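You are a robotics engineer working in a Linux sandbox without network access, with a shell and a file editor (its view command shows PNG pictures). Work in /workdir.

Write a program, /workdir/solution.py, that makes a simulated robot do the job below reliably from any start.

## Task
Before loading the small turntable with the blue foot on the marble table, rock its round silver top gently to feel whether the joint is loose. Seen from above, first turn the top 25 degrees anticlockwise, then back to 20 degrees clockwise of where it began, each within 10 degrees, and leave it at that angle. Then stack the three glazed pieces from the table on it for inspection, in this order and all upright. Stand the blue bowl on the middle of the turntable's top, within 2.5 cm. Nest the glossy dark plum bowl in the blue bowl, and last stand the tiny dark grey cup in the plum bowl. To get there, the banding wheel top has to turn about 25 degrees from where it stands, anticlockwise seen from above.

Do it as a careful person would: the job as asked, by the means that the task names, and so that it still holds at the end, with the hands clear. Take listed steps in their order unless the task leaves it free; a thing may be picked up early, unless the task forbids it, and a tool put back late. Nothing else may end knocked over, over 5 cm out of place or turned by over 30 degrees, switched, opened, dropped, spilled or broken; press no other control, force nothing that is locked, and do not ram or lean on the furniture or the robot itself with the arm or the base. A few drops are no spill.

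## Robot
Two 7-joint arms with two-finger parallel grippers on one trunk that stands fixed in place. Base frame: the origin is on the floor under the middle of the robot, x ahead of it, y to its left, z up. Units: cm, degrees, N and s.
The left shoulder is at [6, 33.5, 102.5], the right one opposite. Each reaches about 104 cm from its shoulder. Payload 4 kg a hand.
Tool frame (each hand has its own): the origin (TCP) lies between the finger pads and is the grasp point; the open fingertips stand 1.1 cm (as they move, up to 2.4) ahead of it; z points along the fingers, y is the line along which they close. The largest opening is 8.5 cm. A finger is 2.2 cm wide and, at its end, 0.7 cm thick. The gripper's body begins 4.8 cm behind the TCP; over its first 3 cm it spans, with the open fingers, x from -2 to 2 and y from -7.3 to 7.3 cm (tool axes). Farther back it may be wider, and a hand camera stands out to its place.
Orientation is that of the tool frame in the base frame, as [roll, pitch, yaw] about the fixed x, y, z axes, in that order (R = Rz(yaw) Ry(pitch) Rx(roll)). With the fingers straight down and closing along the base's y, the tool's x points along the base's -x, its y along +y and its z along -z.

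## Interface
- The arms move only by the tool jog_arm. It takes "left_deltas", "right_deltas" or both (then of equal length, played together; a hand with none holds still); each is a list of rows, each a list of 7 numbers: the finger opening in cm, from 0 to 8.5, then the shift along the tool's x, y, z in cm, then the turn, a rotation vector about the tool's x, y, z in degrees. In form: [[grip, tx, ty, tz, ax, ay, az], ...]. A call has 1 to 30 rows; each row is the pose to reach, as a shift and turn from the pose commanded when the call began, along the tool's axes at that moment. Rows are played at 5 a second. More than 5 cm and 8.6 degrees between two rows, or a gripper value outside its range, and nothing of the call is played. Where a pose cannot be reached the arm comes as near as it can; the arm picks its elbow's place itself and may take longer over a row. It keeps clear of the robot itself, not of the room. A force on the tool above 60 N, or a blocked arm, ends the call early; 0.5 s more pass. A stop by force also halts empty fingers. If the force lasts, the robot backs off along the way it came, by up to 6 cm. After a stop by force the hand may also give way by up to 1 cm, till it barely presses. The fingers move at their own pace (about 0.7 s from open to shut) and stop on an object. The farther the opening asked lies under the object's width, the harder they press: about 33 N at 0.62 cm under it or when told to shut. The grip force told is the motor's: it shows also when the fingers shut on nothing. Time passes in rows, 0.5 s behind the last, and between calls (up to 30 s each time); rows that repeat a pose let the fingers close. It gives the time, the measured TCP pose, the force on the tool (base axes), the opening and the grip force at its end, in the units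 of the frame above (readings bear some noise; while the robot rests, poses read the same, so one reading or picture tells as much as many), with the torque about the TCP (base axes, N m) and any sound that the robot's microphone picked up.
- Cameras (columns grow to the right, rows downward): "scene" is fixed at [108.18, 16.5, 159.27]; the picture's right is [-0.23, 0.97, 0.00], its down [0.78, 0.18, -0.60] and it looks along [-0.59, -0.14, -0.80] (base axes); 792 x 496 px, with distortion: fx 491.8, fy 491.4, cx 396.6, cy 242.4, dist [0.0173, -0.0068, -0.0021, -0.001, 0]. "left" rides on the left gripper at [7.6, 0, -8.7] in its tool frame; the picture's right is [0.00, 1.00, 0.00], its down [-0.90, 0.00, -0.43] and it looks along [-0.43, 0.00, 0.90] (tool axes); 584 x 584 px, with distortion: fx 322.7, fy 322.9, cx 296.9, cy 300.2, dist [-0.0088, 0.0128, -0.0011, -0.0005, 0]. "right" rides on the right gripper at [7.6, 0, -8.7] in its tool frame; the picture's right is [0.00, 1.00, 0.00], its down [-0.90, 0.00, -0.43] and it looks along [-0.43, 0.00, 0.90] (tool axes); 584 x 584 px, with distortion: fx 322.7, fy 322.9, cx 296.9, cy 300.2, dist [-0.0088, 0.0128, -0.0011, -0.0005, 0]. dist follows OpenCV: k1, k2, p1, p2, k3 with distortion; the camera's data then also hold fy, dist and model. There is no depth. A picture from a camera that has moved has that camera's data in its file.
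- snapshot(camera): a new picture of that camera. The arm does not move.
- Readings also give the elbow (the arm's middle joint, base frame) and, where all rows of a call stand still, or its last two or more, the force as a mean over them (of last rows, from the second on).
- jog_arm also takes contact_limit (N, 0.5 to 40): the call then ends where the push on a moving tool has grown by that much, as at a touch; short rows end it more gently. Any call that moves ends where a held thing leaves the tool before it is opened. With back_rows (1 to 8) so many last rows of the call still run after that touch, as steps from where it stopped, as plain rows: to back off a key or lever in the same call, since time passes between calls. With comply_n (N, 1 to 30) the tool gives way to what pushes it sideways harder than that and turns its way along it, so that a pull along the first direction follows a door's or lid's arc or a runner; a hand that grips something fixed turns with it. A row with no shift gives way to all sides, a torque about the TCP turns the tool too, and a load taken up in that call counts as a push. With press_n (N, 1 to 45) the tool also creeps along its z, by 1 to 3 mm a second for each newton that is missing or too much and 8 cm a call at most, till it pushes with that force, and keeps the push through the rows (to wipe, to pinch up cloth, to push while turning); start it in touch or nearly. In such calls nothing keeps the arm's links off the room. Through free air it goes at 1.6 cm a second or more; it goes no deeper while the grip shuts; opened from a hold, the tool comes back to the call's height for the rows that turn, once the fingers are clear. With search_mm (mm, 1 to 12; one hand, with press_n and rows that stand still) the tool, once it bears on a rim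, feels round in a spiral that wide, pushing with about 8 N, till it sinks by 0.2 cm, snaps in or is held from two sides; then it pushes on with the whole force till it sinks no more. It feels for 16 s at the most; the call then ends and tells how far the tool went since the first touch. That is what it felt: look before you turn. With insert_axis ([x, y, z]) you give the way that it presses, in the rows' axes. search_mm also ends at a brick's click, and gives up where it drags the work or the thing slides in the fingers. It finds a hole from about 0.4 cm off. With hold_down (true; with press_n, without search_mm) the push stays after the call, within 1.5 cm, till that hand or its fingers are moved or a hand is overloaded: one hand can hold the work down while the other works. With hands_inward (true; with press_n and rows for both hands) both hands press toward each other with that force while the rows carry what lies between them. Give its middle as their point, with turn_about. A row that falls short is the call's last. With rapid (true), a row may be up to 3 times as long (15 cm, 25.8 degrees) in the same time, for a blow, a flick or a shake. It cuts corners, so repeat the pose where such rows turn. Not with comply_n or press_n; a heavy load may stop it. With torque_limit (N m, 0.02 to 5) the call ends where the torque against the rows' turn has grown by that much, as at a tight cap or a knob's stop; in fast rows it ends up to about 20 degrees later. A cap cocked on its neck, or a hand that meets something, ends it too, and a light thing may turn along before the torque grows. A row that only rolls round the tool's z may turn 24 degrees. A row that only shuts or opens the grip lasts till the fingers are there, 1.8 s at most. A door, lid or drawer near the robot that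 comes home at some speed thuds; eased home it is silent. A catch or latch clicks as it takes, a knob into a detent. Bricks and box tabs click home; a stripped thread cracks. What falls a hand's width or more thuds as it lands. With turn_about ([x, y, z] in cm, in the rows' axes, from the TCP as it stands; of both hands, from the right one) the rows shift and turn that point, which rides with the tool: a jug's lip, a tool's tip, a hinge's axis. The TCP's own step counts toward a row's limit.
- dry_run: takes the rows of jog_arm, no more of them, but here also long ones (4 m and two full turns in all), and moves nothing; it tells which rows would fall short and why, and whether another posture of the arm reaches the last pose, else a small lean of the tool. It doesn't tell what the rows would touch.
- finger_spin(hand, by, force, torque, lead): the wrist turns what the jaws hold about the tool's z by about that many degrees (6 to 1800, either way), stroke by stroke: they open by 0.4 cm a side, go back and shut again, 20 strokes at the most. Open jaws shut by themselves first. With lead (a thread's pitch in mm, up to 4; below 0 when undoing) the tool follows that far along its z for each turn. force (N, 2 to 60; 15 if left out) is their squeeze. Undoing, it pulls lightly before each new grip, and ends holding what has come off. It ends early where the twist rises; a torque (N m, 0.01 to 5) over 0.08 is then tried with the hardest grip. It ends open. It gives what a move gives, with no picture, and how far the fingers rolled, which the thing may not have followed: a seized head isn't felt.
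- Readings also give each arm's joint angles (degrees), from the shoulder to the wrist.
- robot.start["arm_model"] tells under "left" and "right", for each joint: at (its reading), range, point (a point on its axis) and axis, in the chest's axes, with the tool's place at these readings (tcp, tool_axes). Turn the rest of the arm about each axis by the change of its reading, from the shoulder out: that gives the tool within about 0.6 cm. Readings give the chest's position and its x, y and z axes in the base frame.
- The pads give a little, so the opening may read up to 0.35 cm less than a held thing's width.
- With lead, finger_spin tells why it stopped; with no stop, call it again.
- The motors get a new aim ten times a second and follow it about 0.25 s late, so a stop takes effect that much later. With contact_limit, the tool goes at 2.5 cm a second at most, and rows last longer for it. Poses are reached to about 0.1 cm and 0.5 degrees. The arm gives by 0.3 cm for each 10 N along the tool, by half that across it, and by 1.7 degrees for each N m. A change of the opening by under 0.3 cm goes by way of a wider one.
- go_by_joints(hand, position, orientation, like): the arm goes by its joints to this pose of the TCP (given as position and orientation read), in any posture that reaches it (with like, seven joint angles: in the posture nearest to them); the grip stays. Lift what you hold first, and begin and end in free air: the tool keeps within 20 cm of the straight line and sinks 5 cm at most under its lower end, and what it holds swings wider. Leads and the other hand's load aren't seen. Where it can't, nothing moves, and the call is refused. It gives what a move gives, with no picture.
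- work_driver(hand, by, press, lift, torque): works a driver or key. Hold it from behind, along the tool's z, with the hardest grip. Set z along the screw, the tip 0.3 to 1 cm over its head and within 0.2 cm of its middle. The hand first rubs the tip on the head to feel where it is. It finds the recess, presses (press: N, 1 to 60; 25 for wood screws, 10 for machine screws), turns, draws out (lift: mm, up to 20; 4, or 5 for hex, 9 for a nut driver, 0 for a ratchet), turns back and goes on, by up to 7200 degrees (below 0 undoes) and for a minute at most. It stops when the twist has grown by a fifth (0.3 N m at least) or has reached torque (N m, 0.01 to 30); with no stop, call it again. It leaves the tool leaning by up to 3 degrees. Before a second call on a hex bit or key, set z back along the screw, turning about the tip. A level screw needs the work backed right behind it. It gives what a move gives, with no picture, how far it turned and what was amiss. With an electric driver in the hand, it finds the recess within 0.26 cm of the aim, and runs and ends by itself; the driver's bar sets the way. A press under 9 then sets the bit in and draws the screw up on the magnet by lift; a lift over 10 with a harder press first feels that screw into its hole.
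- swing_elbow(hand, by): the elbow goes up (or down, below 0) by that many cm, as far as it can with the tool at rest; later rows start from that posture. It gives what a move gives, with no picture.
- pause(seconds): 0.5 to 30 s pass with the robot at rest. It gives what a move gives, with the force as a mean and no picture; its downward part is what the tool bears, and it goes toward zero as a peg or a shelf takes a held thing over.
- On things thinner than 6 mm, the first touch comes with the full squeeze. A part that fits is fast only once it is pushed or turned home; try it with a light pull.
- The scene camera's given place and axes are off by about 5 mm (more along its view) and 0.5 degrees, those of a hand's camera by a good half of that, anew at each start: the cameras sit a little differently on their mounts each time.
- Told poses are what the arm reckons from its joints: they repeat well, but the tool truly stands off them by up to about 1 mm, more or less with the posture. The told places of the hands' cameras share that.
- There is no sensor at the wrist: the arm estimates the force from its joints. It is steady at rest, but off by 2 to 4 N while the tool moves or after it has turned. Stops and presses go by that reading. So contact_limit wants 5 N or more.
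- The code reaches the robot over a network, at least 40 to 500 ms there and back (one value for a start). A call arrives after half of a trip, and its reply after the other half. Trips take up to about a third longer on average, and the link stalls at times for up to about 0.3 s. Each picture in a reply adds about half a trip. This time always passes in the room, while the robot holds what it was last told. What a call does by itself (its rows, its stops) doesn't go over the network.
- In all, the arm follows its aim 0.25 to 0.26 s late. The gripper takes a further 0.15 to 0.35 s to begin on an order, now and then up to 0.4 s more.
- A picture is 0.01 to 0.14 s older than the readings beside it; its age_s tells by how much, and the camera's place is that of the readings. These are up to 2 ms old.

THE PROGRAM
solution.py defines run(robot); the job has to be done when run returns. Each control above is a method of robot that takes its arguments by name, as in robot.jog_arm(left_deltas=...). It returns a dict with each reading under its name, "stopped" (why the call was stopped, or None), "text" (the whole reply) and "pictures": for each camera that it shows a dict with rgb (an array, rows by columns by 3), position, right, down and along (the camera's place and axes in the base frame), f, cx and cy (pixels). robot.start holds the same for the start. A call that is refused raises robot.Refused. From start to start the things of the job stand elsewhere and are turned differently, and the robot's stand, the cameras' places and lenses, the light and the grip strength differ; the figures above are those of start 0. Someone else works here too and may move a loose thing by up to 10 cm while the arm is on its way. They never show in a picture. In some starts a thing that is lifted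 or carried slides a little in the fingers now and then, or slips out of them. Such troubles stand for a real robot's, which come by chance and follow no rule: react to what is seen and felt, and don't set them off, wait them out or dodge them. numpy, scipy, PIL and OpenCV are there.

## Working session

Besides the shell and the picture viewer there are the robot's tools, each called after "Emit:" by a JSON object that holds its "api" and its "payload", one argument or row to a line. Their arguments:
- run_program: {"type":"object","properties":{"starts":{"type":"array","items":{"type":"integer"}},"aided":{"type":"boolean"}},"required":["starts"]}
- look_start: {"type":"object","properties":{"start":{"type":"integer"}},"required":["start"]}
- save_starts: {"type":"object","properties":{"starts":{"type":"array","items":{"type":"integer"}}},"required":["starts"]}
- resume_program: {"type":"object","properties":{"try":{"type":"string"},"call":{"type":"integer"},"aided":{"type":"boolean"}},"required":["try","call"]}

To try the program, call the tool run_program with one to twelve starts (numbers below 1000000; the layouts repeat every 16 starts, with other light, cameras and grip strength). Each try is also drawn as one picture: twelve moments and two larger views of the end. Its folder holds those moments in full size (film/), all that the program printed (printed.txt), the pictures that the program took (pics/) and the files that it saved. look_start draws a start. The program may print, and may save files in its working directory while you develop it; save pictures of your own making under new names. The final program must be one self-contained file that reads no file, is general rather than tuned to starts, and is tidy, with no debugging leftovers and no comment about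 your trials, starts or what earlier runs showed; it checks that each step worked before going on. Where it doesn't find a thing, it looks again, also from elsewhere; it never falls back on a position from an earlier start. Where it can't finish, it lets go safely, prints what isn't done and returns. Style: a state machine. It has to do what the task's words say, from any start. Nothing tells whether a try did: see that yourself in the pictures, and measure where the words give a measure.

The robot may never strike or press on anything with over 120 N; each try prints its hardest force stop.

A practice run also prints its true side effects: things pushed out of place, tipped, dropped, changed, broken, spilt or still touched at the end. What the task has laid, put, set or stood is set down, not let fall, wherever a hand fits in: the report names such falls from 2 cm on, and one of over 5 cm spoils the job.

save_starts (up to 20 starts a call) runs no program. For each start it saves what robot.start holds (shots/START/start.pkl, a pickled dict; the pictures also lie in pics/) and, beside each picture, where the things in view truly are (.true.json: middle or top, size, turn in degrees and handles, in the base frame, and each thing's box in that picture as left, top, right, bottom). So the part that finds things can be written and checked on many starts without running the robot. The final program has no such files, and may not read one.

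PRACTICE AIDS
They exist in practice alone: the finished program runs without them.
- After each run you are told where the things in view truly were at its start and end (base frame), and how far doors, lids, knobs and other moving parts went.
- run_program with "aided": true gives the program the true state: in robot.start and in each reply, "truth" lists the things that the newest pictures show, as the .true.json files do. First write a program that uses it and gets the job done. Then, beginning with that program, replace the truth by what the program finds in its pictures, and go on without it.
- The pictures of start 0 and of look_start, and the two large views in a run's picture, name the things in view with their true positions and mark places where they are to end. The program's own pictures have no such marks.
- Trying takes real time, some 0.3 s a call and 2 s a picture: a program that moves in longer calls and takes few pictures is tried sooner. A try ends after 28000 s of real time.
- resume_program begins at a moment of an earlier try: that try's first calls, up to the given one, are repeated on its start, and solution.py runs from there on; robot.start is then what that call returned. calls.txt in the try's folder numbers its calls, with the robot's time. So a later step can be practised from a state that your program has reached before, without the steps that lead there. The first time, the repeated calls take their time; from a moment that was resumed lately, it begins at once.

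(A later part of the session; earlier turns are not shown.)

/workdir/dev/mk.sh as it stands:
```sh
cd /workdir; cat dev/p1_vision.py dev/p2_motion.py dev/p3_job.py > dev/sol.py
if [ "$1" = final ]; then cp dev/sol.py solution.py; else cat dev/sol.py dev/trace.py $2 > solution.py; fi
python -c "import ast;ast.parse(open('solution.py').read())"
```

```bash
cd /workdir; python dev/rep2.py 041; cat > dev/t47.py <<'E'
import glob,re,ast,numpy as np,sys,collections
D=collections.defaultdict(list)
for f in sorted(glob.glob('runs/0*/log.txt')):
    if f<'runs/'+sys.argv[1]: continue
    st=None;top=None;prev=None;rel=False
    for l in open(f):
        if not l.startswith(' '): st=l.split()[:2]; rel=False; continue
        m=re.search(r'P=(\[.*?\]) o=([\d.-]+)',l); t=re.search(r'top=([\d.]+)',l)
        new=float(t.group(1)) if t else top
        if m and st and st[0]=='SET_DOWN' and top is not None:
            o=float(m.group(2)); ph='release' if prev is not None and o>prev+.5 and not rel else 'after' if rel else 'lower'
            rel|=ph=='release'
            if new!=top: D[st[1],ph].append((round(new-top,1),f[5:-8],l.split()[0]))
        if m: prev=float(m.group(2))
        top=new
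for k in sorted(D):
    L=sorted(D[k],key=lambda x:-abs(x[0])); print(k,len(L),'rms %.1f'%np.sqrt(np.mean([x[0]**2 for x in L])),L[:5])
E
python dev/t47.py 011; grep -v '^  [0-9]* snap' runs/041_start71/log.txt | awk '/FIND_PIECE cup/{f=1} f' | grep -E '^[A-Z!]|grasp|cup=' | cut -c1-200 | head -70
```

```text
041_start34 67.8 [0, 0, 0] 0.1/1 1.5/3 0.0/0 []
041_start71 71.2 [0, 0, 0] 0.2/0 1.3/3 0.1/2 0.0/2 ['moved-cup@APPR', "cup:lift Snag('the left arm did not get where it should: stopped i", 'cup 7.0 tip30 F room8.2 risk0.0000']
041_start74 67.3 [0, 0, 0] 0.0/0 1.6/2 0.0/0 []
041_start93 76.2 [0, 0, 0] 0.1/0 1.1/3 0.5/1 []
041_start143 74.3 [0, 0, 0] 0.0/0 1.2/2 0.0/0 ['moved-blue@APPR']
('blue', 'lower') 15 rms 0.7 [(-2.1, '027_start8', '71'), (1.2, '028_start235', '51'), (-0.7, '012_start15', '40'), (-0.6, '019_start7', '70'), (0.4, '014_start211', '41')]
('blue', 'release') 49 rms 0.7 [(1.8, '011_start6', '41'), (-1.8, '014_start210', '43'), (-1.6, '028_start225', '43'), (-1.6, '028_start233', '44'), (-1.4, '012_start27', '43')]
('cup', 'lower') 44 rms 0.7 [(2.1, '041_start93', '92'), (2.0, '014_start217', '98'), (1.8, '028_start231', '101'), (1.7, '011_start10', '90'), (-1.3, '026_start211', '22')]
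('cup', 'release') 21 rms 0.4 [(-0.8, '011_start7', '98'), (0.7, '014_start213', '89'), (0.6, '028_start233', '93'), (0.5, '020_start14', '58'), (-0.4, '028_start236', '132')]
('plum', 'lower') 23 rms 1.4 [(-5.0, '028_start239', '64'), (2.3, '028_start238', '65'), (2.1, '041_start143', '73'), (-1.5, '012_start25', '74'), (1.3, '027_start2', '144')]
('plum', 'release') 49 rms 1.4 [(-6.8, '022_start5', '84'), (3.5, '014_start212', '72'), (2.7, '019_start1', '102'), (2.0, '028_start238', '66'), (-1.9, '012_start25', '75')]
FIND_PIECE cup
APPROACH cup
    > grasp left 7.0 cam -105 tip 0 inward 0 roll 103 stretch 49.0 fit True room 12.6 risk 0.0000 0.1s cup@[54.31 31.75 78.3 ] lean 0.0 err [ 0.11 -0.05  0.  ] true 0
  78 jog_ l t=141.7 P=[54.22,31.72,84.69] o=7.03 F=[0.5,1.4,-0.6] J=[-12,38,-21,95,17,50,89] cup=([57.7,27.3,78.3],-110.0,0) 
  80 jog_ l t=144.4 P=[54.31,31.73,88.27] o=7.03 F=[-1.1,1.2,-2.6] J=[-13,35,-23,93,16,55,90] cup=([59.7,24.7,78.3],-112.0,0) 
FIND_PIECE cup
APPROACH cup
    > grasp left 7.0 cam -120 tip 0 inward 0 roll 111 stretch 55.1 fit True room 6.4 risk 0.0000 0.1s cup@[59.77 24.69 78.3 ] lean 0.0 err [ 0.07 -0.01  0.  ] true 0
PICK_UP cup
  91 jog_ l t=163.4 P=[59.68,24.68,81.72] o=4.68 F=[0.4,-0.1,-3.5] J=[-5,48,-24,83,22,54,95] cup=([59.7,24.7,80.4],-112.0,0) 
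LIFT cup
  93 jog_ l t=165.5 P=[59.65,24.72,88.94] o=3.76 F=[-0.7,0.4,-0.2] J=[-6,42,-26,79,19,63,97] cup=([55.6,24.4,78.2],-97.0,83) stopped in row 8 (left hand): the held thing left the tool; the commanded p
!! SNAG lift Snag('the left arm did not get where it should: stopped in row 8 (left hand): the held thing left the tool; the commanded pose is now the measured one')
RECOVER cup
INSPECT cup
FIND_PIECE cup
STUDY_FALLEN_CUP cup
APPROACH cup
    > grasp left 7.0 cam -0 tip 30 inward 0 roll -15 stretch 34.7 fit FSTAND_ASIDE room 8.2 risk 0.0000 0.0s cup@[55.69 24.62 78.3 ] lean 83.0 err [0.09 0.22 0.1 ] true 83
PICK_UP cup
  117 jog_ l t=207.8 P=[54.62,24.53,79.3] o=4.77 F=[-1.4,0.0,-1.4] J=[28,38,18,127,13,-13,-29] cup=([55.6,24.5,78.2],-97.0,83) 
  118 jog_ l t=209.6 P=[54.69,24.59,81.3] o=4.77 F=[-1.5,-0.7,-2.6] J=[27,34,18,127,13,-9,-29] cup=([55.7,24.6,80.2],-97.0,83) 
LIFT cup
  120 jog_ l t=212.8 P=[54.68,24.56,96.82] o=4.77 F=[-0.1,-0.6,-2.2] J=[23,13,10,116,12,22,-24] cup=([55.7,24.5,95.7],-97.0,83) 
CARRY cup
  122 jog_ l t=218.0 P=[52.76,28.9,96.69] o=4.77 F=[0.1,-0.9,-3.9] J=[36,21,9,112,52,48,14] cup=([53.5,29.3,95.5],140.0,39) 
  123 jog_ l t=221.3 P=[51.69,31.14,96.62] o=4.77 F=[0.1,0.1,-3.8] J=[38,29,5,111,60,63,46] cup=([52.1,32.0,95.5],114.0,2) 
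SET_DOWN cup
  125 jog_ l t=226.2 P=[51.63,31.17,82.25] o=4.77 F=[0.3,0.3,-2.5] J=[40,48,7,115,70,51,23] cup=([52.1,32.0,81.1],114.0,2) 
  127 jog_ l t=231.3 P=[51.71,31.14,79.71] o=4.77 F=[-0.7,0.4,-2.0] J=[40,51,8,114,72,50,20] cup=([52.2,32.0,78.6],114.0,2) 
  128 jog_ l t=233.0 P=[51.67,31.13,79.51] o=4.77 F=[-0.8,-0.2,0.4] J=[40,52,8,115,72,50,19] cup=([52.1,32.0,78.4],114.0,2) stopped in row 6 (left hand): the force on the tool changed by as much as wa
  129 jog_ l t=234.6 P=[51.67,31.12,79.51] o=5.75 F=[-0.4,0.0,0.1] J=[40,52,8,115,72,50,19] cup=([52.1,32.0,78.3],114.0,0) 
FIND_PIECE cup
APPROACH cup
    > grasp left 7.0 cam -105 tip 0 inward 0 roll 103 stretch 46.8 fit True room 13.2 risk 0.0000 0.1s cup@[52.06 32.11 78.3 ] lean 0.0 err [-0.04  0.11  0.  ] true 0
PICK_UP cup
  141 jog_ l t=256.4 P=[52.06,31.9,81.69] o=4.6 F=[1.0,-0.4,-2.1] J=[-2,37,-4,102,3,41,101] cup=([52.1,31.9,80.3],114.0,0) 
LIFT cup
  143 jog_ l t=259.7 P=[52.08,31.85,97.16] o=4.6 F=[0.7,-0.7,-4.7] J=[-2,24,-4,90,1,66,103] cup=([52.1,31.9,95.8],114.0,0) 
CARRY cup
  145 jog_ l t=264.8 P=[54.69,3.31,96.97] o=4.56 F=[1.0,-0.1,-3.8] J=[24,40,-14,63,8,78,105] cup=([54.7,3.3,95.4],75.0,2) 
  146 jog_ l t=266.2 P=[54.9,0.96,97.26] o=4.56 F=[2.2,1.2,-2.5] J=[26,42,-15,60,9,79,107] cup=([54.9,1.0,95.6],71.0,2) 
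SET_DOWN cup
  148 jog_ l t=268.9 P=[54.97,1.18,90.63] o=4.56 F=[1.6,-1.4,-0.7] J=[25,45,-15,67,10,69,106] cup=([55.0,1.2,89.0],71.0,2) 
  150 jog_ l t=273.9 P=[54.96,1.2,88.11] o=4.56 F=[0.7,0.4,-1.8] J=[25,46,-14,69,11,66,105] cup=([55.0,1.2,86.5],71.0,2) 
  151 jog_ l t=276.1 P=[54.9,1.17,87.62] o=4.56 F=[-1.1,0.3,0.7] J=[26,46,-14,70,11,65,105] cup=([54.9,1.2,86.0],71.0,2) stopped in row 8 (left hand): the force on the tool changed by as much as was a
  152 jog_ l t=277.7 P=[54.9,1.17,87.62] o=5.75 F=[-1.3,0.5,-0.2] J=[26,46,-14,70,11,65,105] blue=([55.1,1.2,85.6],-55.0,0) cup=([54.9,1.2,86.0],71.0,0) 
INSPECT None
FINISH None
END [] {'top': ([55.0, 1.0, 81.7], None, 71.2), 'blue': ([55.1, 1.2, 85.6], 0, None), 'plum': ([55.1, 1.2, 85.9], 0, None), 'cup': ([54.9, 1.2, 86.0], 0, None), 'wheel': ([55.0, 1.0, 78.1], 0, None)}
```

```bash
cd /workdir; bash dev/mk.sh final; cp solution.py dev/cand_042.py; grep -n -i -E 'truth|pickle|open\(|trace|debug|start [0-9]' solution.py; wc -l solution.py
```

```text
1391 solution.py
```

Emit:
{"api": "run_program", "payload": {
  "starts": [316,317,318,319,320,321,322,323,324,325,326,327]
}}

```text
start 316: the program ran to its end; ended at 199 s after 99 calls; force stops 0; side effects: none; picture: runs/042_start316/film.png
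truly, at the start (base frame, cm): banding wheel top middle [55.0, -4.0, 81.7], turned to 90.0 degrees (shut 0.0, open 360.0); glazed bowl middle [74.0, -32.2, 79.1], turned -8.0 degrees; banding wheel plate top [55.0, -4.0, 82.4], turned 180.0 degrees; glazed bowl middle [76.6, -12.7, 78.8], turned -137.0 degrees; glazed bowl top [74.0, -32.2, 76.6], turned -8.0 degrees; glazed cup middle [61.6, 34.3, 78.3], turned 85.0 degrees; plum bowl top [76.6, -12.7, 76.6], turned -137.0 degrees; banding wheel middle [55.0, -4.0, 78.1], turned 90.0 degrees; calliper wing nut middle [45.5, -47.0, 77.4], turned to 0.0 degrees (shut 0.0, open 180.0); stirring stick middle [77.9, 17.0, 85.3], turned -177.0 degrees; calliper leg middle [52.9, -44.7, 76.6], turned to 0.0 degrees (shut 0.0, open 60.0); glaze brush middle [77.1, 18.0, 85.4], turned -174.0 degrees
truly, at the end (base frame, cm): banding wheel top middle [55.0, -4.0, 81.7], turned to 69.9 degrees (shut 0.0, open 360.0); glazed bowl middle [55.1, -4.2, 85.6], turned 84.0 degrees; banding wheel plate top [55.0, -4.0, 82.4], turned 160.0 degrees; glazed bowl middle [54.9, -4.3, 85.9], turned -96.0 degrees; glazed bowl top [55.1, -4.2, 83.0], turned 84.0 degrees; glazed cup middle [55.0, -4.3, 86.0], turned 45.0 degrees; plum bowl top [54.9, -4.3, 83.6], turned -96.0 degrees; calliper wing nut middle [45.5, -47.0, 77.4], turned to 0.0 degrees (shut 0.0, open 180.0); calliper leg middle [52.9, -44.7, 76.6], turned to 0.0 degrees (shut 0.0, open 60.0); wooden callipers middle [54.3, -48.8, 76.9], turned -180.0 degrees; wine glass middle [72.0, -56.0, 85.7], turned -180.0 degrees; unfired clay bowl middle [55.0, 62.0, 78.7], turned -180.0 degrees; glaze jar lid middle [78.0, 32.0, 84.4], turned -90.0 degrees; rubber stamp middle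 [51.0, -65.0, 79.5], turned -90.0 degrees; lid middle [85.0, -46.0, 104.7], turned -100.0 degrees
truly, parts that move: banding wheel top turns from 0 (shut) to 360 (open) degrees: 90 at the start, 69.8 to 115.1 on the way, 69.9 at the end; calliper wing nut turns from 0 (shut) to 180 (open) degrees: 0 at the start, 0 to 0 on the way, 0 at the end; calliper leg turns from 0 (shut) to 60 (open) degrees: 0 at the start, 0 to 0 on the way, 0 at the end
Done: the top was rocked and stands at -23 degrees, with the pieces stacked on it.

start 317: the program ran to its end; ended at 267 s after 146 calls; force stops 0; side effects: none; picture: runs/042_start317/film.png
truly, at the start (base frame, cm): banding wheel top middle [55.0, -4.0, 81.7], turned to 90.0 degrees (shut 0.0, open 360.0); glazed bowl middle [59.8, -33.7, 79.1], turned 1.0 degrees; banding wheel plate top [55.0, -4.0, 82.4], turned 180.0 degrees; glazed bowl middle [81.5, -17.6, 78.8], turned -165.0 degrees; glazed bowl top [59.8, -33.7, 76.6], turned 1.0 degrees; glazed cup middle [45.6, 13.3, 78.3], turned -118.0 degrees; plum bowl top [81.5, -17.6, 76.6], turned -165.0 degrees; banding wheel middle [55.0, -4.0, 78.1], turned 90.0 degrees; stirring stick middle [77.9, 17.0, 85.3], turned -177.0 degrees; glaze brush middle [77.1, 18.0, 85.4], turned -174.0 degrees; calliper leg middle [52.9, -44.7, 76.6], turned to 0.0 degrees (shut 0.0, open 60.0); calliper wing nut middle [45.5, -47.0, 77.4], turned to 0.0 degrees (shut 0.0, open 180.0); brush beaker middle [80.0, 18.0, 80.8], turned 180.0 degrees; wooden callipers middle [54.3, -48.8, 76.9], turned 180.0 degrees; glaze jar lid middle [78.0, 32.0, 84.4], turned -90.0 degrees; glaze jar middle [78.0, 32.0, 80.4], turned -90.0 degrees
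truly, at the end (base frame, cm): banding wheel top middle [55.0, -4.0, 81.7], turned to 71.7 degrees (shut 0.0, open 360.0); glazed bowl middle [54.9, -4.1, 85.6], turned 65.0 degrees; banding wheel plate top [55.0, -4.0, 82.4], turned 162.0 degrees; glazed bowl middle [54.9, -4.2, 85.9], turned -114.0 degrees; glazed bowl top [54.9, -4.1, 83.0], turned 65.0 degrees; glazed cup middle [54.8, -4.3, 86.0], turned -123.0 degrees; plum bowl top [54.9, -4.2, 83.6], turned -114.0 degrees; calliper wing nut middle [45.5, -47.0, 77.4], turned to 0.0 degrees (shut 0.0, open 180.0); calliper leg middle [52.9, -44.7, 76.6], turned to 0.0 degrees (shut 0.0, open 60.0); wooden callipers middle [54.3, -48.8, 76.9], turned 180.0 degrees; wine glass middle [72.0, -56.0, 85.7], turned 180.0 degrees; unfired clay bowl middle [55.0, 62.0, 78.7], turned 180.0 degrees; glaze jar lid middle [78.0, 32.0, 84.4], turned -90.0 degrees; lid middle [85.0, -46.0, 104.7], turned -100.0 degrees; rubber stamp middle [51.0, -65.0, 79.5], turned -90.0 degrees
truly, parts that move: banding wheel top turns from 0 (shut) to 360 (open) degrees: 90 at the start, 66 to 113.9 on the way, 71.7 at the end; calliper leg turns from 0 (shut) to 60 (open) degrees: 0 at the start, 0 to 0 on the way, 0 at the end; calliper wing nut turns from 0 (shut) to 180 (open) degrees: 0 at the start, 0 to 0 on the way, 0 at the end
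Done: the top was rocked and stands at -20 degrees, with the pieces stacked on it.

start 318: the program ran to its end; ended at 230 s after 99 calls; force stops 0; side effects: none; picture: runs/042_start318/film.png
truly, at the start (base frame, cm): banding wheel top middle [60.0, 1.0, 81.7], turned to 90.0 degrees (shut 0.0, open 360.0); glazed bowl middle [60.2, -24.2, 79.1], turned -170.0 degrees; banding wheel plate top [60.0, 1.0, 82.4], turned 180.0 degrees; glazed bowl middle [90.9, -6.8, 78.8], turned 84.0 degrees; glazed bowl top [60.2, -24.2, 76.6], turned -170.0 degrees; glazed cup middle [64.7, 12.9, 78.3], turned 103.0 degrees; plum bowl top [90.9, -6.8, 76.6], turned 84.0 degrees; calliper wing nut middle [50.5, -42.0, 77.4], turned to 0.0 degrees (shut 0.0, open 180.0); banding wheel middle [60.0, 1.0, 78.1], turned 90.0 degrees; calliper leg middle [57.9, -39.7, 76.6], turned to 0.0 degrees (shut 0.0, open 60.0); wooden callipers middle [59.3, -43.8, 76.9], turned 180.0 degrees
truly, at the end (base frame, cm): banding wheel top middle [60.0, 1.0, 81.7], turned to 71.5 degrees (shut 0.0, open 360.0); glazed bowl middle [60.3, 1.0, 85.6], turned -139.0 degrees; banding wheel plate top [60.0, 1.0, 82.4], turned 162.0 degrees; glazed bowl middle [60.2, 0.8, 85.9], turned 114.0 degrees; glazed bowl top [60.3, 1.0, 83.0], turned -139.0 degrees; glazed cup middle [60.2, 0.7, 86.0], turned 89.0 degrees; plum bowl top [60.2, 0.8, 83.6], turned 114.0 degrees; calliper wing nut middle [50.5, -42.0, 77.4], turned to 0.0 degrees (shut 0.0, open 180.0); calliper leg middle [57.9, -39.7, 76.6], turned to 0.0 degrees (shut 0.0, open 60.0); wooden callipers middle [59.3, -43.8, 76.9], turned 180.0 degrees; rubber stamp middle [56.0, -60.0, 79.5], turned -90.0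 degrees; wine glass middle [77.0, -51.0, 85.7], turned 180.0 degrees
truly, parts that move: banding wheel top turns from 0 (shut) to 360 (open) degrees: 90 at the start, 69.9 to 114.6 on the way, 71.5 at the end; calliper wing nut turns from 0 (shut) to 180 (open) degrees: 0 at the start, 0 to 0 on the way, 0 at the end; calliper leg turns from 0 (shut) to 60 (open) degrees: 0 at the start, 0 to 0 on the way, 0 at the end
Done: the top was rocked and stands at -20 degrees, with the pieces stacked on it.

start 319: the program ran to its end; ended at 197 s after 105 calls; force stops 0; side effects: none; picture: runs/042_start319/film.png
truly, at the start (base frame, cm): banding wheel top middle [55.0, -4.0, 81.7], turned to 90.0 degrees (shut 0.0, open 360.0); glazed bowl middle [56.6, -30.7, 79.1], turned -86.0 degrees; banding wheel plate top [55.0, -4.0, 82.4], turned 180.0 degrees; glazed bowl middle [84.9, -16.5, 78.8], turned 153.0 degrees; glazed bowl top [56.6, -30.7, 76.6], turned -86.0 degrees; glazed cup middle [55.7, 34.1, 78.3], turned 118.0 degrees; plum bowl top [84.9, -16.5, 76.6], turned 153.0 degrees; banding wheel middle [55.0, -4.0, 78.1], turned 90.0 degrees; calliper leg middle [52.9, -44.7, 76.6], turned to 0.0 degrees (shut 0.0, open 60.0); calliper wing nut middle [45.5, -47.0, 77.4], turned to 0.0 degrees (shut 0.0, open 180.0); wooden callipers middle [54.3, -48.8, 76.9], turned 180.0 degrees; stirring stick middle [77.9, 17.0, 85.3], turned -177.0 degrees; glaze brush middle [77.1, 18.0, 85.4], turned -174.0 degrees; lid middle [85.0, -46.0, 104.7], turned -100.0 degrees; wine glass middle [72.0, -56.0, 85.7], turned 180.0 degrees; glaze jar lid middle [78.0, 32.0, 84.4], turned -90.0 degrees
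truly, at the end (base frame, cm): banding wheel top middle [55.0, -4.0, 81.7], turned to 67.0 degrees (shut 0.0, open 360.0); glazed bowl middle [55.5, -3.8, 85.6], turned -49.0 degrees; banding wheel plate top [55.0, -4.0, 82.4], turned 157.0 degrees; glazed bowl middle [55.5, -3.8, 85.9], turned 177.0 degrees; glazed bowl top [55.5, -3.8, 83.0], turned -49.0 degrees; glazed cup middle [55.7, -3.7, 86.0], turned 71.0 degrees; plum bowl top [55.5, -3.8, 83.6], turned 177.0 degrees; calliper wing nut middle [45.5, -47.0, 77.4], turned to 0.0 degrees (shut 0.0, open 180.0); calliper leg middle [52.9, -44.7, 76.6], turned to 0.0 degrees (shut 0.0, open 60.0); wooden callipers middle [54.3, -48.8, 76.9], turned 180.0 degrees; wine glass middle [72.0, -56.0, 85.7], turned 180.0 degrees; unfired clay bowl middle [55.0, 62.0, 78.7], turned 180.0 degrees; glaze jar lid middle [78.0, 32.0, 84.4], turned -90.0 degrees; lid middle [85.0, -46.0, 104.7], turned -100.0 degrees; rubber stamp middle [51.0, -65.0, 79.5], turned -90.0 degrees
truly, parts that move: banding wheel top turns from 0 (shut) to 360 (open) degrees: 90 at the start, 66.2 to 115.1 on the way, 67 at the end; calliper leg turns from 0 (shut) to 60 (open) degrees: 0 at the start, 0 to 0 on the way, 0 at the end; calliper wing nut turns from 0 (shut) to 180 (open) degrees: 0 at the start, 0 to 0 on the way, 0 at the end
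Done: the top was rocked and stands at -25 degrees, with the pieces stacked on it.

start 320: the program ran to its end; ended at 200 s after 106 calls; force stops 0; side effects: none; picture: runs/042_start320/film.png
truly, at the start (base frame, cm): banding wheel top middle [60.0, 1.0, 81.7], turned to 90.0 degrees (shut 0.0, open 360.0); glazed bowl middle [56.8, -25.0, 79.1], turned -97.0 degrees; banding wheel plate top [60.0, 1.0, 82.4], turned 180.0 degrees; glazed bowl middle [81.7, -9.6, 78.8], turned -121.0 degrees; glazed bowl top [56.8, -25.0, 76.6], turned -97.0 degrees; glazed cup middle [51.1, 31.0, 78.3], turned 139.0 degrees; plum bowl top [81.7, -9.6, 76.6], turned -121.0 degrees; banding wheel middle [60.0, 1.0, 78.1], turned 90.0 degrees; stirring stick middle [82.9, 22.0, 85.3], turned -177.0 degrees; glaze brush middle [82.1, 23.0, 85.4], turned -174.0 degrees; calliper wing nut middle [50.5, -42.0, 77.4], turned to 0.0 degrees (shut 0.0, open 180.0); calliper leg middle [57.9, -39.7, 76.6], turned to 0.0 degrees (shut 0.0, open 60.0); glaze jar lid middle [83.0, 37.0, 84.4], turned -90.0 degrees; brush beaker middle [85.0, 23.0, 80.8], turned -180.0 degrees; wooden callipers middle [59.3, -43.8, 76.9], turned -180.0 degrees; glaze jar middle [83.0, 37.0, 80.4], turned -90.0 degrees
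truly, at the end (base frame, cm): banding wheel top middle [60.0, 1.0, 81.7], turned to 72.4 degrees (shut 0.0, open 360.0); glazed bowl middle [60.1, 1.0, 85.6], turned -73.0 degrees; banding wheel plate top [60.0, 1.0, 82.4], turned 162.0 degrees; glazed bowl middle [59.9, 1.0, 85.9], turned -74.0 degrees; glazed bowl top [60.1, 1.0, 83.0], turned -73.0 degrees; glazed cup middle [59.7, 0.9, 86.0], turned 118.0 degrees; plum bowl top [59.9, 1.0, 83.6], turned -74.0 degrees; calliper wing nut middle [50.5, -42.0, 77.4], turned to 0.0 degrees (shut 0.0, open 180.0); calliper leg middle [57.9, -39.7, 76.6], turned to 0.0 degrees (shut 0.0, open 60.0); wooden callipers middle [59.3, -43.8, 76.9], turned -180.0 degrees; rubber stamp middle [56.0, -60.0, 79.5], turned -90.0 degrees; wine glass middle [77.0, -51.0, 85.7], turned -180.0 degrees
truly, parts that move: banding wheel top turns from 0 (shut) to 360 (open) degrees: 90 at the start, 61.8 to 115.7 on the way, 72.4 at the end; calliper wing nut turns from 0 (shut) to 180 (open) degrees: 0 at the start, 0 to 0 on the way, 0 at the end; calliper leg turns from 0 (shut) to 60 (open) degrees: 0 at the start, 0 to 0 on the way, 0 at the end; ink pad lid turns from 0 (shut) to 150 (open) degrees: -0 at the start, -0 to -0 on the way, -0 at the end
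Done: the top was rocked and stands at -20 degrees, with the pieces stacked on it.

start 321: the program ran to its end; ended at 209 s after 114 calls; force stops 0; side effects: none; picture: runs/042_start321/film.png
truly, at the start (base frame, cm): banding wheel top middle [55.0, 1.0, 81.7], turned to 90.0 degrees (shut 0.0, open 360.0); glazed bowl middle [59.3, -27.8, 79.1], turned 166.0 degrees; banding wheel plate top [55.0, 1.0, 82.4], turned 180.0 degrees; glazed bowl middle [83.7, -14.6, 78.8], turned 72.0 degrees; glazed bowl top [59.3, -27.8, 76.6], turned 166.0 degrees; glazed cup middle [66.3, 38.5, 78.3], turned -79.0 degrees; plum bowl top [83.7, -14.6, 76.6], turned 72.0 degrees; calliper leg middle [52.9, -39.7, 76.6], turned to 0.0 degrees (shut 0.0, open 60.0); calliper wing nut middle [45.5, -42.0, 77.4], turned to 0.0 degrees (shut 0.0, open 180.0); wooden callipers middle [54.3, -43.8, 76.9], turned 180.0 degrees; stirring stick middle [77.9, 22.0, 85.3], turned -177.0 degrees; banding wheel middle [55.0, 1.0, 78.1], turned 90.0 degrees; glaze brush middle [77.1, 23.0, 85.4], turned -174.0 degrees; glaze jar lid middle [78.0, 37.0, 84.4], turned -90.0 degrees; brush beaker middle [80.0, 23.0, 80.8], turned 180.0 degrees; wine glass middle [72.0, -51.0, 85.7], turned 180.0 degrees
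truly, at the end (base frame, cm): banding wheel top middle [55.0, 1.0, 81.7], turned to 70.7 degrees (shut 0.0, open 360.0); glazed bowl middle [55.0, 0.9, 85.6], turned -148.0 degrees; banding wheel plate top [55.0, 1.0, 82.4], turned 161.0 degrees; glazed bowl middle [55.0, 0.9, 85.9], turned -148.0 degrees; glazed bowl top [55.0, 0.9, 83.0], turned -148.0 degrees; glazed cup middle [54.9, 1.0, 86.0], turned -115.0 degrees; plum bowl top [55.0, 0.9, 83.6], turned -148.0 degrees; calliper wing nut middle [45.5, -42.0, 77.4], turned to 0.0 degrees (shut 0.0, open 180.0); calliper leg middle [52.9, -39.7, 76.6], turned to 0.0 degrees (shut 0.0, open 60.0); wooden callipers middle [54.3, -43.8, 76.9], turned 180.0 degrees; wine glass middle [72.0, -51.0, 85.7], turned 180.0 degrees; rubber stamp middle [51.0, -60.0, 79.5], turned -90.0 degrees; glaze jar lid middle [78.0, 37.0, 84.4], turned -90.0 degrees; stirring stick middle [77.9, 22.0, 85.3], turned -177.0 degrees
truly, parts that move: banding wheel top turns from 0 (shut) to 360 (open) degrees: 90 at the start, 69.9 to 115.4 on the way, 70.7 at the end; calliper leg turns from 0 (shut) to 60 (open) degrees: 0 at the start, 0 to 0 on the way, 0 at the end; calliper wing nut turns from 0 (shut) to 180 (open) degrees: 0 at the start, 0 to 0 on the way, 0 at the end
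Done: the top was rocked and stands at -21 degrees, with the pieces stacked on it.

start 322: the program ran to its end; ended at 199 s after 98 calls; force stops 0; side effects: none; picture: runs/042_start322/film.png
truly, at the start (base frame, cm): banding wheel top middle [50.0, 1.0, 81.7], turned to 90.0 degrees (shut 0.0, open 360.0); glazed bowl middle [62.0, -30.2, 79.1], turned -91.0 degrees; banding wheel plate top [50.0, 1.0, 82.4], turned 180.0 degrees; glazed bowl middle [77.2, -11.1, 78.8], turned 137.0 degrees; glazed bowl top [62.0, -30.2, 76.6], turned -91.0 degrees; glazed cup middle [53.9, 40.4, 78.3], turned -14.0 degrees; plum bowl top [77.2, -11.1, 76.6], turned 137.0 degrees; banding wheel middle [50.0, 1.0, 78.1], turned 90.0 degrees; calliper leg middle [47.9, -39.7, 76.6], turned to 0.0 degrees (shut 0.0, open 60.0); calliper wing nut middle [40.5, -42.0, 77.4], turned to 0.0 degrees (shut 0.0, open 180.0); stirring stick middle [72.9, 22.0, 85.3], turned -177.0 degrees; glaze brush middle [72.1, 23.0, 85.4], turned -174.0 degrees; wooden callipers middle [49.3, -43.8, 76.9], turned -180.0 degrees; glaze jar lid middle [73.0, 37.0, 84.4], turned -90.0 degrees; brush beaker middle [75.0, 23.0, 80.8], turned -180.0 degrees; lid middle [80.0, -41.0, 104.7], turned -100.0 degrees
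truly, at the end (base frame, cm): banding wheel top middle [50.0, 1.0, 81.7], turned to 69.4 degrees (shut 0.0, open 360.0); glazed bowl middle [50.1, 0.9, 85.6], turned -42.0 degrees; banding wheel plate top [50.0, 1.0, 82.4], turned 159.0 degrees; glazed bowl middle [50.0, 0.8, 85.9], turned 175.0 degrees; glazed bowl top [50.1, 0.9, 83.0], turned -42.0 degrees; glazed cup middle [49.9, 0.8, 86.0], turned -23.0 degrees; plum bowl top [50.0, 0.8, 83.6], turned 175.0 degrees; calliper wing nut middle [40.5, -42.0, 77.4], turned to 0.0 degrees (shut 0.0, open 180.0); calliper leg middle [47.9, -39.7, 76.6], turned to 0.0 degrees (shut 0.0, open 60.0); wooden callipers middle [49.3, -43.8, 76.9], turned -180.0 degrees; wine glass middle [67.0, -51.0, 85.7], turned -180.0 degrees; lid middle [80.0, -41.0, 104.7], turned -100.0 degrees; glaze jar lid middle [73.0, 37.0, 84.4], turned -90.0 degrees; rubber stamp middle [46.0, -60.0, 79.5], turned -90.0 degrees; stirring stick middle [72.9, 22.0, 85.3], turned -177.0 degrees; glaze brush middle [72.1, 23.0, 85.4], turned -174.0 degrees
truly, parts that move: banding wheel top turns from 0 (shut) to 360 (open) degrees: 90 at the start, 69.2 to 114.6 on the way, 69.4 at the end; calliper leg turns from 0 (shut) to 60 (open) degrees: 0 at the start, 0 to 0 on the way, 0 at the end; calliper wing nut turns from 0 (shut) to 180 (open) degrees: 0 at the start, 0 to 0 on the way, 0 at the end
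Done: the top was rocked and stands at -23 degrees, with the pieces stacked on it.

start 323: the program ran to its end; ended at 218 s after 99 calls; force stops 0; side effects: none; picture: runs/042_start323/film.png
truly, at the start (base frame, cm): banding wheel top middle [55.0, 6.0, 81.7], turned to 90.0 degrees (shut 0.0, open 360.0); glazed bowl middle [65.0, -23.0, 79.1], turned -180.0 degrees; banding wheel plate top [55.0, 6.0, 82.4], turned 180.0 degrees; glazed bowl middle [74.0, -4.0, 78.8], turned -161.0 degrees; glazed bowl top [65.0, -23.0, 76.6], turned -180.0 degrees; glazed cup middle [69.6, 11.4, 78.3], turned 52.0 degrees; plum bowl top [74.0, -4.0, 76.6], turned -161.0 degrees; banding wheel middle [55.0, 6.0, 78.1], turned 90.0 degrees; stirring stick middle [77.9, 27.0, 85.3], turned -177.0 degrees; glaze brush middle [77.1, 28.0, 85.4], turned -174.0 degrees; calliper wing nut middle [45.5, -37.0, 77.4], turned to 0.0 degrees (shut 0.0, open 180.0); calliper leg middle [52.9, -34.7, 76.6], turned to 0.0 degrees (shut 0.0, open 60.0); brush beaker middle [80.0, 28.0, 80.8], turned -180.0 degrees; glaze jar lid middle [78.0, 42.0, 84.4], turned -90.0 degrees; wooden callipers middle [54.3, -38.8, 76.9], turned -180.0 degrees; glaze jar middle [78.0, 42.0, 80.4], turned -90.0 degrees
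truly, at the end (base frame, cm): banding wheel top middle [55.0, 6.0, 81.7], turned to 70.7 degrees (shut 0.0, open 360.0); glazed bowl middle [55.0, 5.8, 85.6], turned -110.0 degrees; banding wheel plate top [55.0, 6.0, 82.4], turned 161.0 degrees; glazed bowl middle [54.8, 5.6, 85.9], turned -146.0 degrees; glazed bowl top [55.0, 5.8, 83.0], turned -110.0 degrees; glazed cup middle [54.5, 5.5, 86.0], turned -67.0 degrees; plum bowl top [54.8, 5.6, 83.6], turned -146.0 degrees; calliper wing nut middle [45.5, -37.0, 77.4], turned to 0.0 degrees (shut 0.0, open 180.0); calliper leg middle [52.9, -34.7, 76.6], turned to 0.0 degrees (shut 0.0, open 60.0); wooden callipers middle [54.3, -38.8, 76.9], turned -180.0 degrees; rubber stamp middle [51.0, -55.0, 79.5], turned -90.0 degrees; wine glass middle [72.0, -46.0, 85.7], turned -180.0 degrees; lid middle [85.0, -36.0, 104.7], turned -100.0 degrees; glaze jar lid middle [78.0, 42.0, 84.4], turned -90.0 degrees; stirring stick middle [77.9, 27.0, 85.3], turned -177.0 degrees; glaze brush middle [77.1, 28.0, 85.4], turned -174.0 degrees
truly, parts that move: banding wheel top turns from 0 (shut) to 360 (open) degrees: 90 at the start, 70 to 114.9 on the way, 70.7 at the end; calliper wing nut turns from 0 (shut) to 180 (open) degrees: 0 at the start, 0 to 0 on the way, 0 at the end; calliper leg turns from 0 (shut) to 60 (open) degrees: 0 at the start, 0 to 0 on the way, 0 at the end
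Done: the top was rocked and stands at -21 degrees, with the pieces stacked on it.

start 324: the program ran to its end; ended at 183 s after 98 calls; force stops 0; side effects: none; picture: runs/042_start324/film.png
truly, at the start (base frame, cm): banding wheel top middle [55.0, 6.0, 81.7], turned to 90.0 degrees (shut 0.0, open 360.0); glazed bowl middle [54.4, -24.0, 79.1], turned -92.0 degrees; banding wheel plate top [55.0, 6.0, 82.4], turned 180.0 degrees; glazed bowl middle [76.8, -8.0, 78.8], turned 43.0 degrees; glazed bowl top [54.4, -24.0, 76.6], turned -92.0 degrees; glazed cup middle [51.7, 43.9, 78.3], turned -2.0 degrees; plum bowl top [76.8, -8.0, 76.6], turned 43.0 degrees; calliper leg middle [52.9, -34.7, 76.6], turned to 0.0 degrees (shut 0.0, open 60.0); banding wheel middle [55.0, 6.0, 78.1], turned 90.0 degrees; calliper wing nut middle [45.5, -37.0, 77.4], turned to 0.0 degrees (shut 0.0, open 180.0); wooden callipers middle [54.3, -38.8, 76.9], turned 180.0 degrees; wine glass middle [72.0, -46.0, 85.7], turned 180.0 degrees; stirring stick middle [77.9, 27.0, 85.3], turned -177.0 degrees; glaze brush middle [77.1, 28.0, 85.4], turned -174.0 degrees; white wine bottle middle [85.0, -36.0, 90.8], turned -100.0 degrees; glaze jar lid middle [78.0, 42.0, 84.4], turned -90.0 degrees
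truly, at the end (base frame, cm): banding wheel top middle [55.0, 6.0, 81.7], turned to 68.6 degrees (shut 0.0, open 360.0); glazed bowl middle [55.0, 5.8, 85.6], turned -4.0 degrees; banding wheel plate top [55.0, 6.0, 82.4], turned 159.0 degrees; glazed bowl middle [54.8, 5.6, 85.9], turned 105.0 degrees; glazed bowl top [55.0, 5.8, 83.0], turned -4.0 degrees; glazed cup middle [54.9, 5.5, 86.0], turned -42.0 degrees; plum bowl top [54.8, 5.6, 83.6], turned 105.0 degrees; calliper wing nut middle [45.5, -37.0, 77.4], turned to 0.0 degrees (shut 0.0, open 180.0); calliper leg middle [52.9, -34.7, 76.6], turned to 0.0 degrees (shut 0.0, open 60.0); wooden callipers middle [54.3, -38.8, 76.9], turned 180.0 degrees; rubber stamp middle [51.0, -55.0, 79.5], turned -90.0 degrees; wine glass middle [72.0, -46.0, 85.7], turned 180.0 degrees; glaze jar lid middle [78.0, 42.0, 84.4], turned -90.0 degrees; stirring stick middle [77.9, 27.0, 85.3], turned -177.0 degrees; glaze brush middle [77.1, 28.0, 85.4], turned -174.0 degrees
truly, parts that move: banding wheel top turns from 0 (shut) to 360 (open) degrees: 90 at the start, 68.4 to 115.9 on the way, 68.6 at the end; calliper leg turns from 0 (shut) to 60 (open) degrees: 0 at the start, 0 to 0 on the way, 0 at the end; calliper wing nut turns from 0 (shut) to 180 (open) degrees: 0 at the start, 0 to 0 on the way, 0 at the end
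Done: the top was rocked and stands at -24 degrees, with the pieces stacked on it.

start 325: the program ran to its end; ended at 223 s after 108 calls; force stops 0; side effects: none; picture: runs/042_start325/film.png
truly, at the start (base frame, cm): banding wheel top middle [55.0, -4.0, 81.7], turned to 90.0 degrees (shut 0.0, open 360.0); glazed bowl middle [65.7, -31.6, 79.1], turned -170.0 degrees; banding wheel plate top [55.0, -4.0, 82.4], turned 180.0 degrees; glazed bowl middle [85.2, -21.9, 78.8], turned 56.0 degrees; glazed bowl top [65.7, -31.6, 76.6], turned -170.0 degrees; glazed cup middle [62.3, 29.5, 78.3], turned -58.0 degrees; plum bowl top [85.2, -21.9, 76.6], turned 56.0 degrees; banding wheel middle [55.0, -4.0, 78.1], turned 90.0 degrees; calliper wing nut middle [45.5, -47.0, 77.4], turned to 0.0 degrees (shut 0.0, open 180.0); calliper leg middle [52.9, -44.7, 76.6], turned to 0.0 degrees (shut 0.0, open 60.0); wooden callipers middle [54.3, -48.8, 76.9], turned 180.0 degrees; stirring stick middle [77.9, 17.0, 85.3], turned -177.0 degrees; glaze brush middle [77.1, 18.0, 85.4], turned -174.0 degrees; wine glass middle [72.0, -56.0, 85.7], turned 180.0 degrees; lid middle [85.0, -46.0, 104.7], turned -100.0 degrees; glaze jar lid middle [78.0, 32.0, 84.4], turned -90.0 degrees
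truly, at the end (base frame, cm): banding wheel top middle [55.0, -4.0, 81.7], turned to 69.3 degrees (shut 0.0, open 360.0); glazed bowl middle [55.0, -3.9, 85.6], turned -90.0 degrees; banding wheel plate top [55.0, -4.0, 82.4], turned 159.0 degrees; glazed bowl middle [54.8, -4.1, 85.9], turned 92.0 degrees; glazed bowl top [55.0, -3.9, 83.0], turned -90.0 degrees; glazed cup middle [54.6, -4.2, 86.0], turned -87.0 degrees; plum bowl top [54.8, -4.1, 83.6], turned 92.0 degrees; calliper wing nut middle [45.5, -47.0, 77.4], turned to 0.0 degrees (shut 0.0, open 180.0); calliper leg middle [52.9, -44.7, 76.6], turned to 0.0 degrees (shut 0.0, open 60.0); wooden callipers middle [54.3, -48.8, 76.9], turned 180.0 degrees; wine glass middle [72.0, -56.0, 85.7], turned 180.0 degrees; unfired clay bowl middle [55.0, 62.0, 78.7], turned 180.0 degrees; glaze jar lid middle [78.0, 32.0, 84.4], turned -90.0 degrees; lid middle [85.0, -46.0, 104.7], turned -100.0 degrees; rubber stamp middle [51.0, -65.0, 79.5], turned -90.0 degrees
truly, parts that move: banding wheel top turns from 0 (shut) to 360 (open) degrees: 90 at the start, 68.2 to 115.1 on the way, 69.3 at the end; calliper wing nut turns from 0 (shut) to 180 (open) degrees: 0 at the start, 0 to 0 on the way, 0 at the end; calliper leg turns from 0 (shut) to 60 (open) degrees: 0 at the start, 0 to 0 on the way, 0 at the end
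Done: the top was rocked and stands at -23 degrees, with the pieces stacked on it.

start 326: the program ran to its end; ended at 210 s after 105 calls; force stops 0; side effects: none; picture: runs/042_start326/film.png
truly, at the start (base frame, cm): banding wheel top middle [55.0, -4.0, 81.7], turned to 90.0 degrees (shut 0.0, open 360.0); glazed bowl middle [62.4, -34.1, 79.1], turned -6.0 degrees; banding wheel plate top [55.0, -4.0, 82.4], turned 180.0 degrees; glazed bowl middle [83.7, -12.1, 78.8], turned -132.0 degrees; glazed bowl top [62.4, -34.1, 76.6], turned -6.0 degrees; glazed cup middle [56.3, 32.9, 78.3], turned 157.0 degrees; plum bowl top [83.7, -12.1, 76.6], turned -132.0 degrees; banding wheel middle [55.0, -4.0, 78.1], turned 90.0 degrees; calliper wing nut middle [45.5, -47.0, 77.4], turned to 0.0 degrees (shut 0.0, open 180.0); stirring stick middle [77.9, 17.0, 85.3], turned -177.0 degrees; calliper leg middle [52.9, -44.7, 76.6], turned to 0.0 degrees (shut 0.0, open 60.0); glaze brush middle [77.1, 18.0, 85.4], turned -174.0 degrees; wooden callipers middle [54.3, -48.8, 76.9], turned 180.0 degrees; glaze jar lid middle [78.0, 32.0, 84.4], turned -90.0 degrees
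truly, at the end (base frame, cm): banding wheel top middle [55.0, -4.0, 81.7], turned to 70.2 degrees (shut 0.0, open 360.0); glazed bowl middle [55.2, -4.1, 85.6], turned 78.0 degrees; banding wheel plate top [55.0, -4.0, 82.4], turned 160.0 degrees; glazed bowl middle [55.1, -4.1, 85.9], turned -144.0 degrees; glazed bowl top [55.2, -4.1, 83.0], turned 78.0 degrees; glazed cup middle [55.2, -4.2, 86.0], turned 117.0 degrees; plum bowl top [55.1, -4.1, 83.6], turned -144.0 degrees; calliper wing nut middle [45.5, -47.0, 77.4], turned to 0.0 degrees (shut 0.0, open 180.0); calliper leg middle [52.9, -44.7, 76.6], turned to 0.0 degrees (shut 0.0, open 60.0); wooden callipers middle [54.3, -48.8, 76.9], turned 180.0 degrees; wine glass middle [72.0, -56.0, 85.7], turned 180.0 degrees; unfired clay bowl middle [55.0, 62.0, 78.7], turned 180.0 degrees; glaze jar lid middle [78.0, 32.0, 84.4], turned -90.0 degrees; rubber stamp middle [51.0, -65.0, 79.5], turned -90.0 degrees; lid middle [85.0, -46.0, 104.7], turned -100.0 degrees
truly, parts that move: banding wheel top turns from 0 (shut) to 360 (open) degrees: 90 at the start, 69.8 to 116.1 on the way, 70.2 at the end; calliper wing nut turns from 0 (shut) to 180 (open) degrees: 0 at the start, 0 to 0 on the way, 0 at the end; calliper leg turns from 0 (shut) to 60 (open) degrees: 0 at the start, 0 to 0 on the way, 0 at the end
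Done: the top was rocked and stands at -22 degrees, with the pieces stacked on it.

start 327: the program ran to its end; ended at 195 s after 99 calls; force stops 0; side effects: none; picture: runs/042_start327/film.png
truly, at the start (base frame, cm): banding wheel top middle [55.0, 1.0, 81.7], turned to 90.0 degrees (shut 0.0, open 360.0); glazed bowl middle [48.2, -28.0, 79.1], turned -83.0 degrees; banding wheel plate top [55.0, 1.0, 82.4], turned 180.0 degrees; glazed bowl middle [67.9, -16.1, 78.8], turned -5.0 degrees; glazed bowl top [48.2, -28.0, 76.6], turned -83.0 degrees; glazed cup middle [54.2, 31.8, 78.3], turned -112.0 degrees; plum bowl top [67.9, -16.1, 76.6], turned -5.0 degrees; calliper leg middle [52.9, -39.7, 76.6], turned to 0.0 degrees (shut 0.0, open 60.0); calliper wing nut middle [45.5, -42.0, 77.4], turned to 0.0 degrees (shut 0.0, open 180.0); wooden callipers middle [54.3, -43.8, 76.9], turned 180.0 degrees; banding wheel middle [55.0, 1.0, 78.1], turned 90.0 degrees; lid middle [85.0, -41.0, 104.7], turned -100.0 degrees; wine glass middle [72.0, -51.0, 85.7], turned 180.0 degrees; stirring stick middle [77.9, 22.0, 85.3], turned -177.0 degrees; glaze brush middle [77.1, 23.0, 85.4], turned -174.0 degrees; white wine bottle middle [85.0, -41.0, 90.8], turned -100.0 degrees
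truly, at the end (base frame, cm): banding wheel top middle [55.0, 1.0, 81.7], turned to 68.9 degrees (shut 0.0, open 360.0); glazed bowl middle [55.0, 1.3, 85.6], turned -61.0 degrees; banding wheel plate top [55.0, 1.0, 82.4], turned 159.0 degrees; glazed bowl middle [54.9, 1.3, 86.0], turned 28.0 degrees; glazed bowl top [55.0, 1.3, 83.0], turned -61.0 degrees; glazed cup middle [54.9, 1.4, 86.1], turned -152.0 degrees; plum bowl top [54.9, 1.3, 83.7], turned 28.0 degrees; calliper wing nut middle [45.5, -42.0, 77.4], turned to 0.0 degrees (shut 0.0, open 180.0); calliper leg middle [52.9, -39.7, 76.6], turned to 0.0 degrees (shut 0.0, open 60.0); wooden callipers middle [54.3, -43.8, 76.9], turned 180.0 degrees; wine glass middle [72.0, -51.0, 85.7], turned 180.0 degrees; rubber stamp middle [51.0, -60.0, 79.5], turned -90.0 degrees; lid middle [85.0, -41.0, 104.7], turned -100.0 degrees; glaze jar lid middle [78.0, 37.0, 84.4], turned -90.0 degrees; stirring stick middle [77.9, 22.0, 85.3], turned -177.0 degrees
truly, parts that move: banding wheel top turns from 0 (shut) to 360 (open) degrees: 90 at the start, 68.8 to 116.1 on the way, 68.9 at the end; calliper leg turns from 0 (shut) to 60 (open) degrees: 0 at the start, 0 to 0 on the way, 0 at the end; calliper wing nut turns from 0 (shut) to 180 (open) degrees: 0 at the start, 0 to 0 on the way, 0 at the end
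Done: the top was rocked and stands at -23 degrees, with the pieces stacked on it.
```

```bash
cd /workdir && cmp solution.py dev/cand_042.py && echo same && cat runs/042_start317/printed.txt; echo ----; cat runs/042_start321/printed.txt; ls runs/042_start317
```

```text
same
Done: the top was rocked and stands at -20 degrees, with the pieces stacked on it.
----
Done: the top was rocked and stands at -21 degrees, with the pieces stacked on it.
calls.txt
film
film.png
pics
printed.txt
solution.py
```

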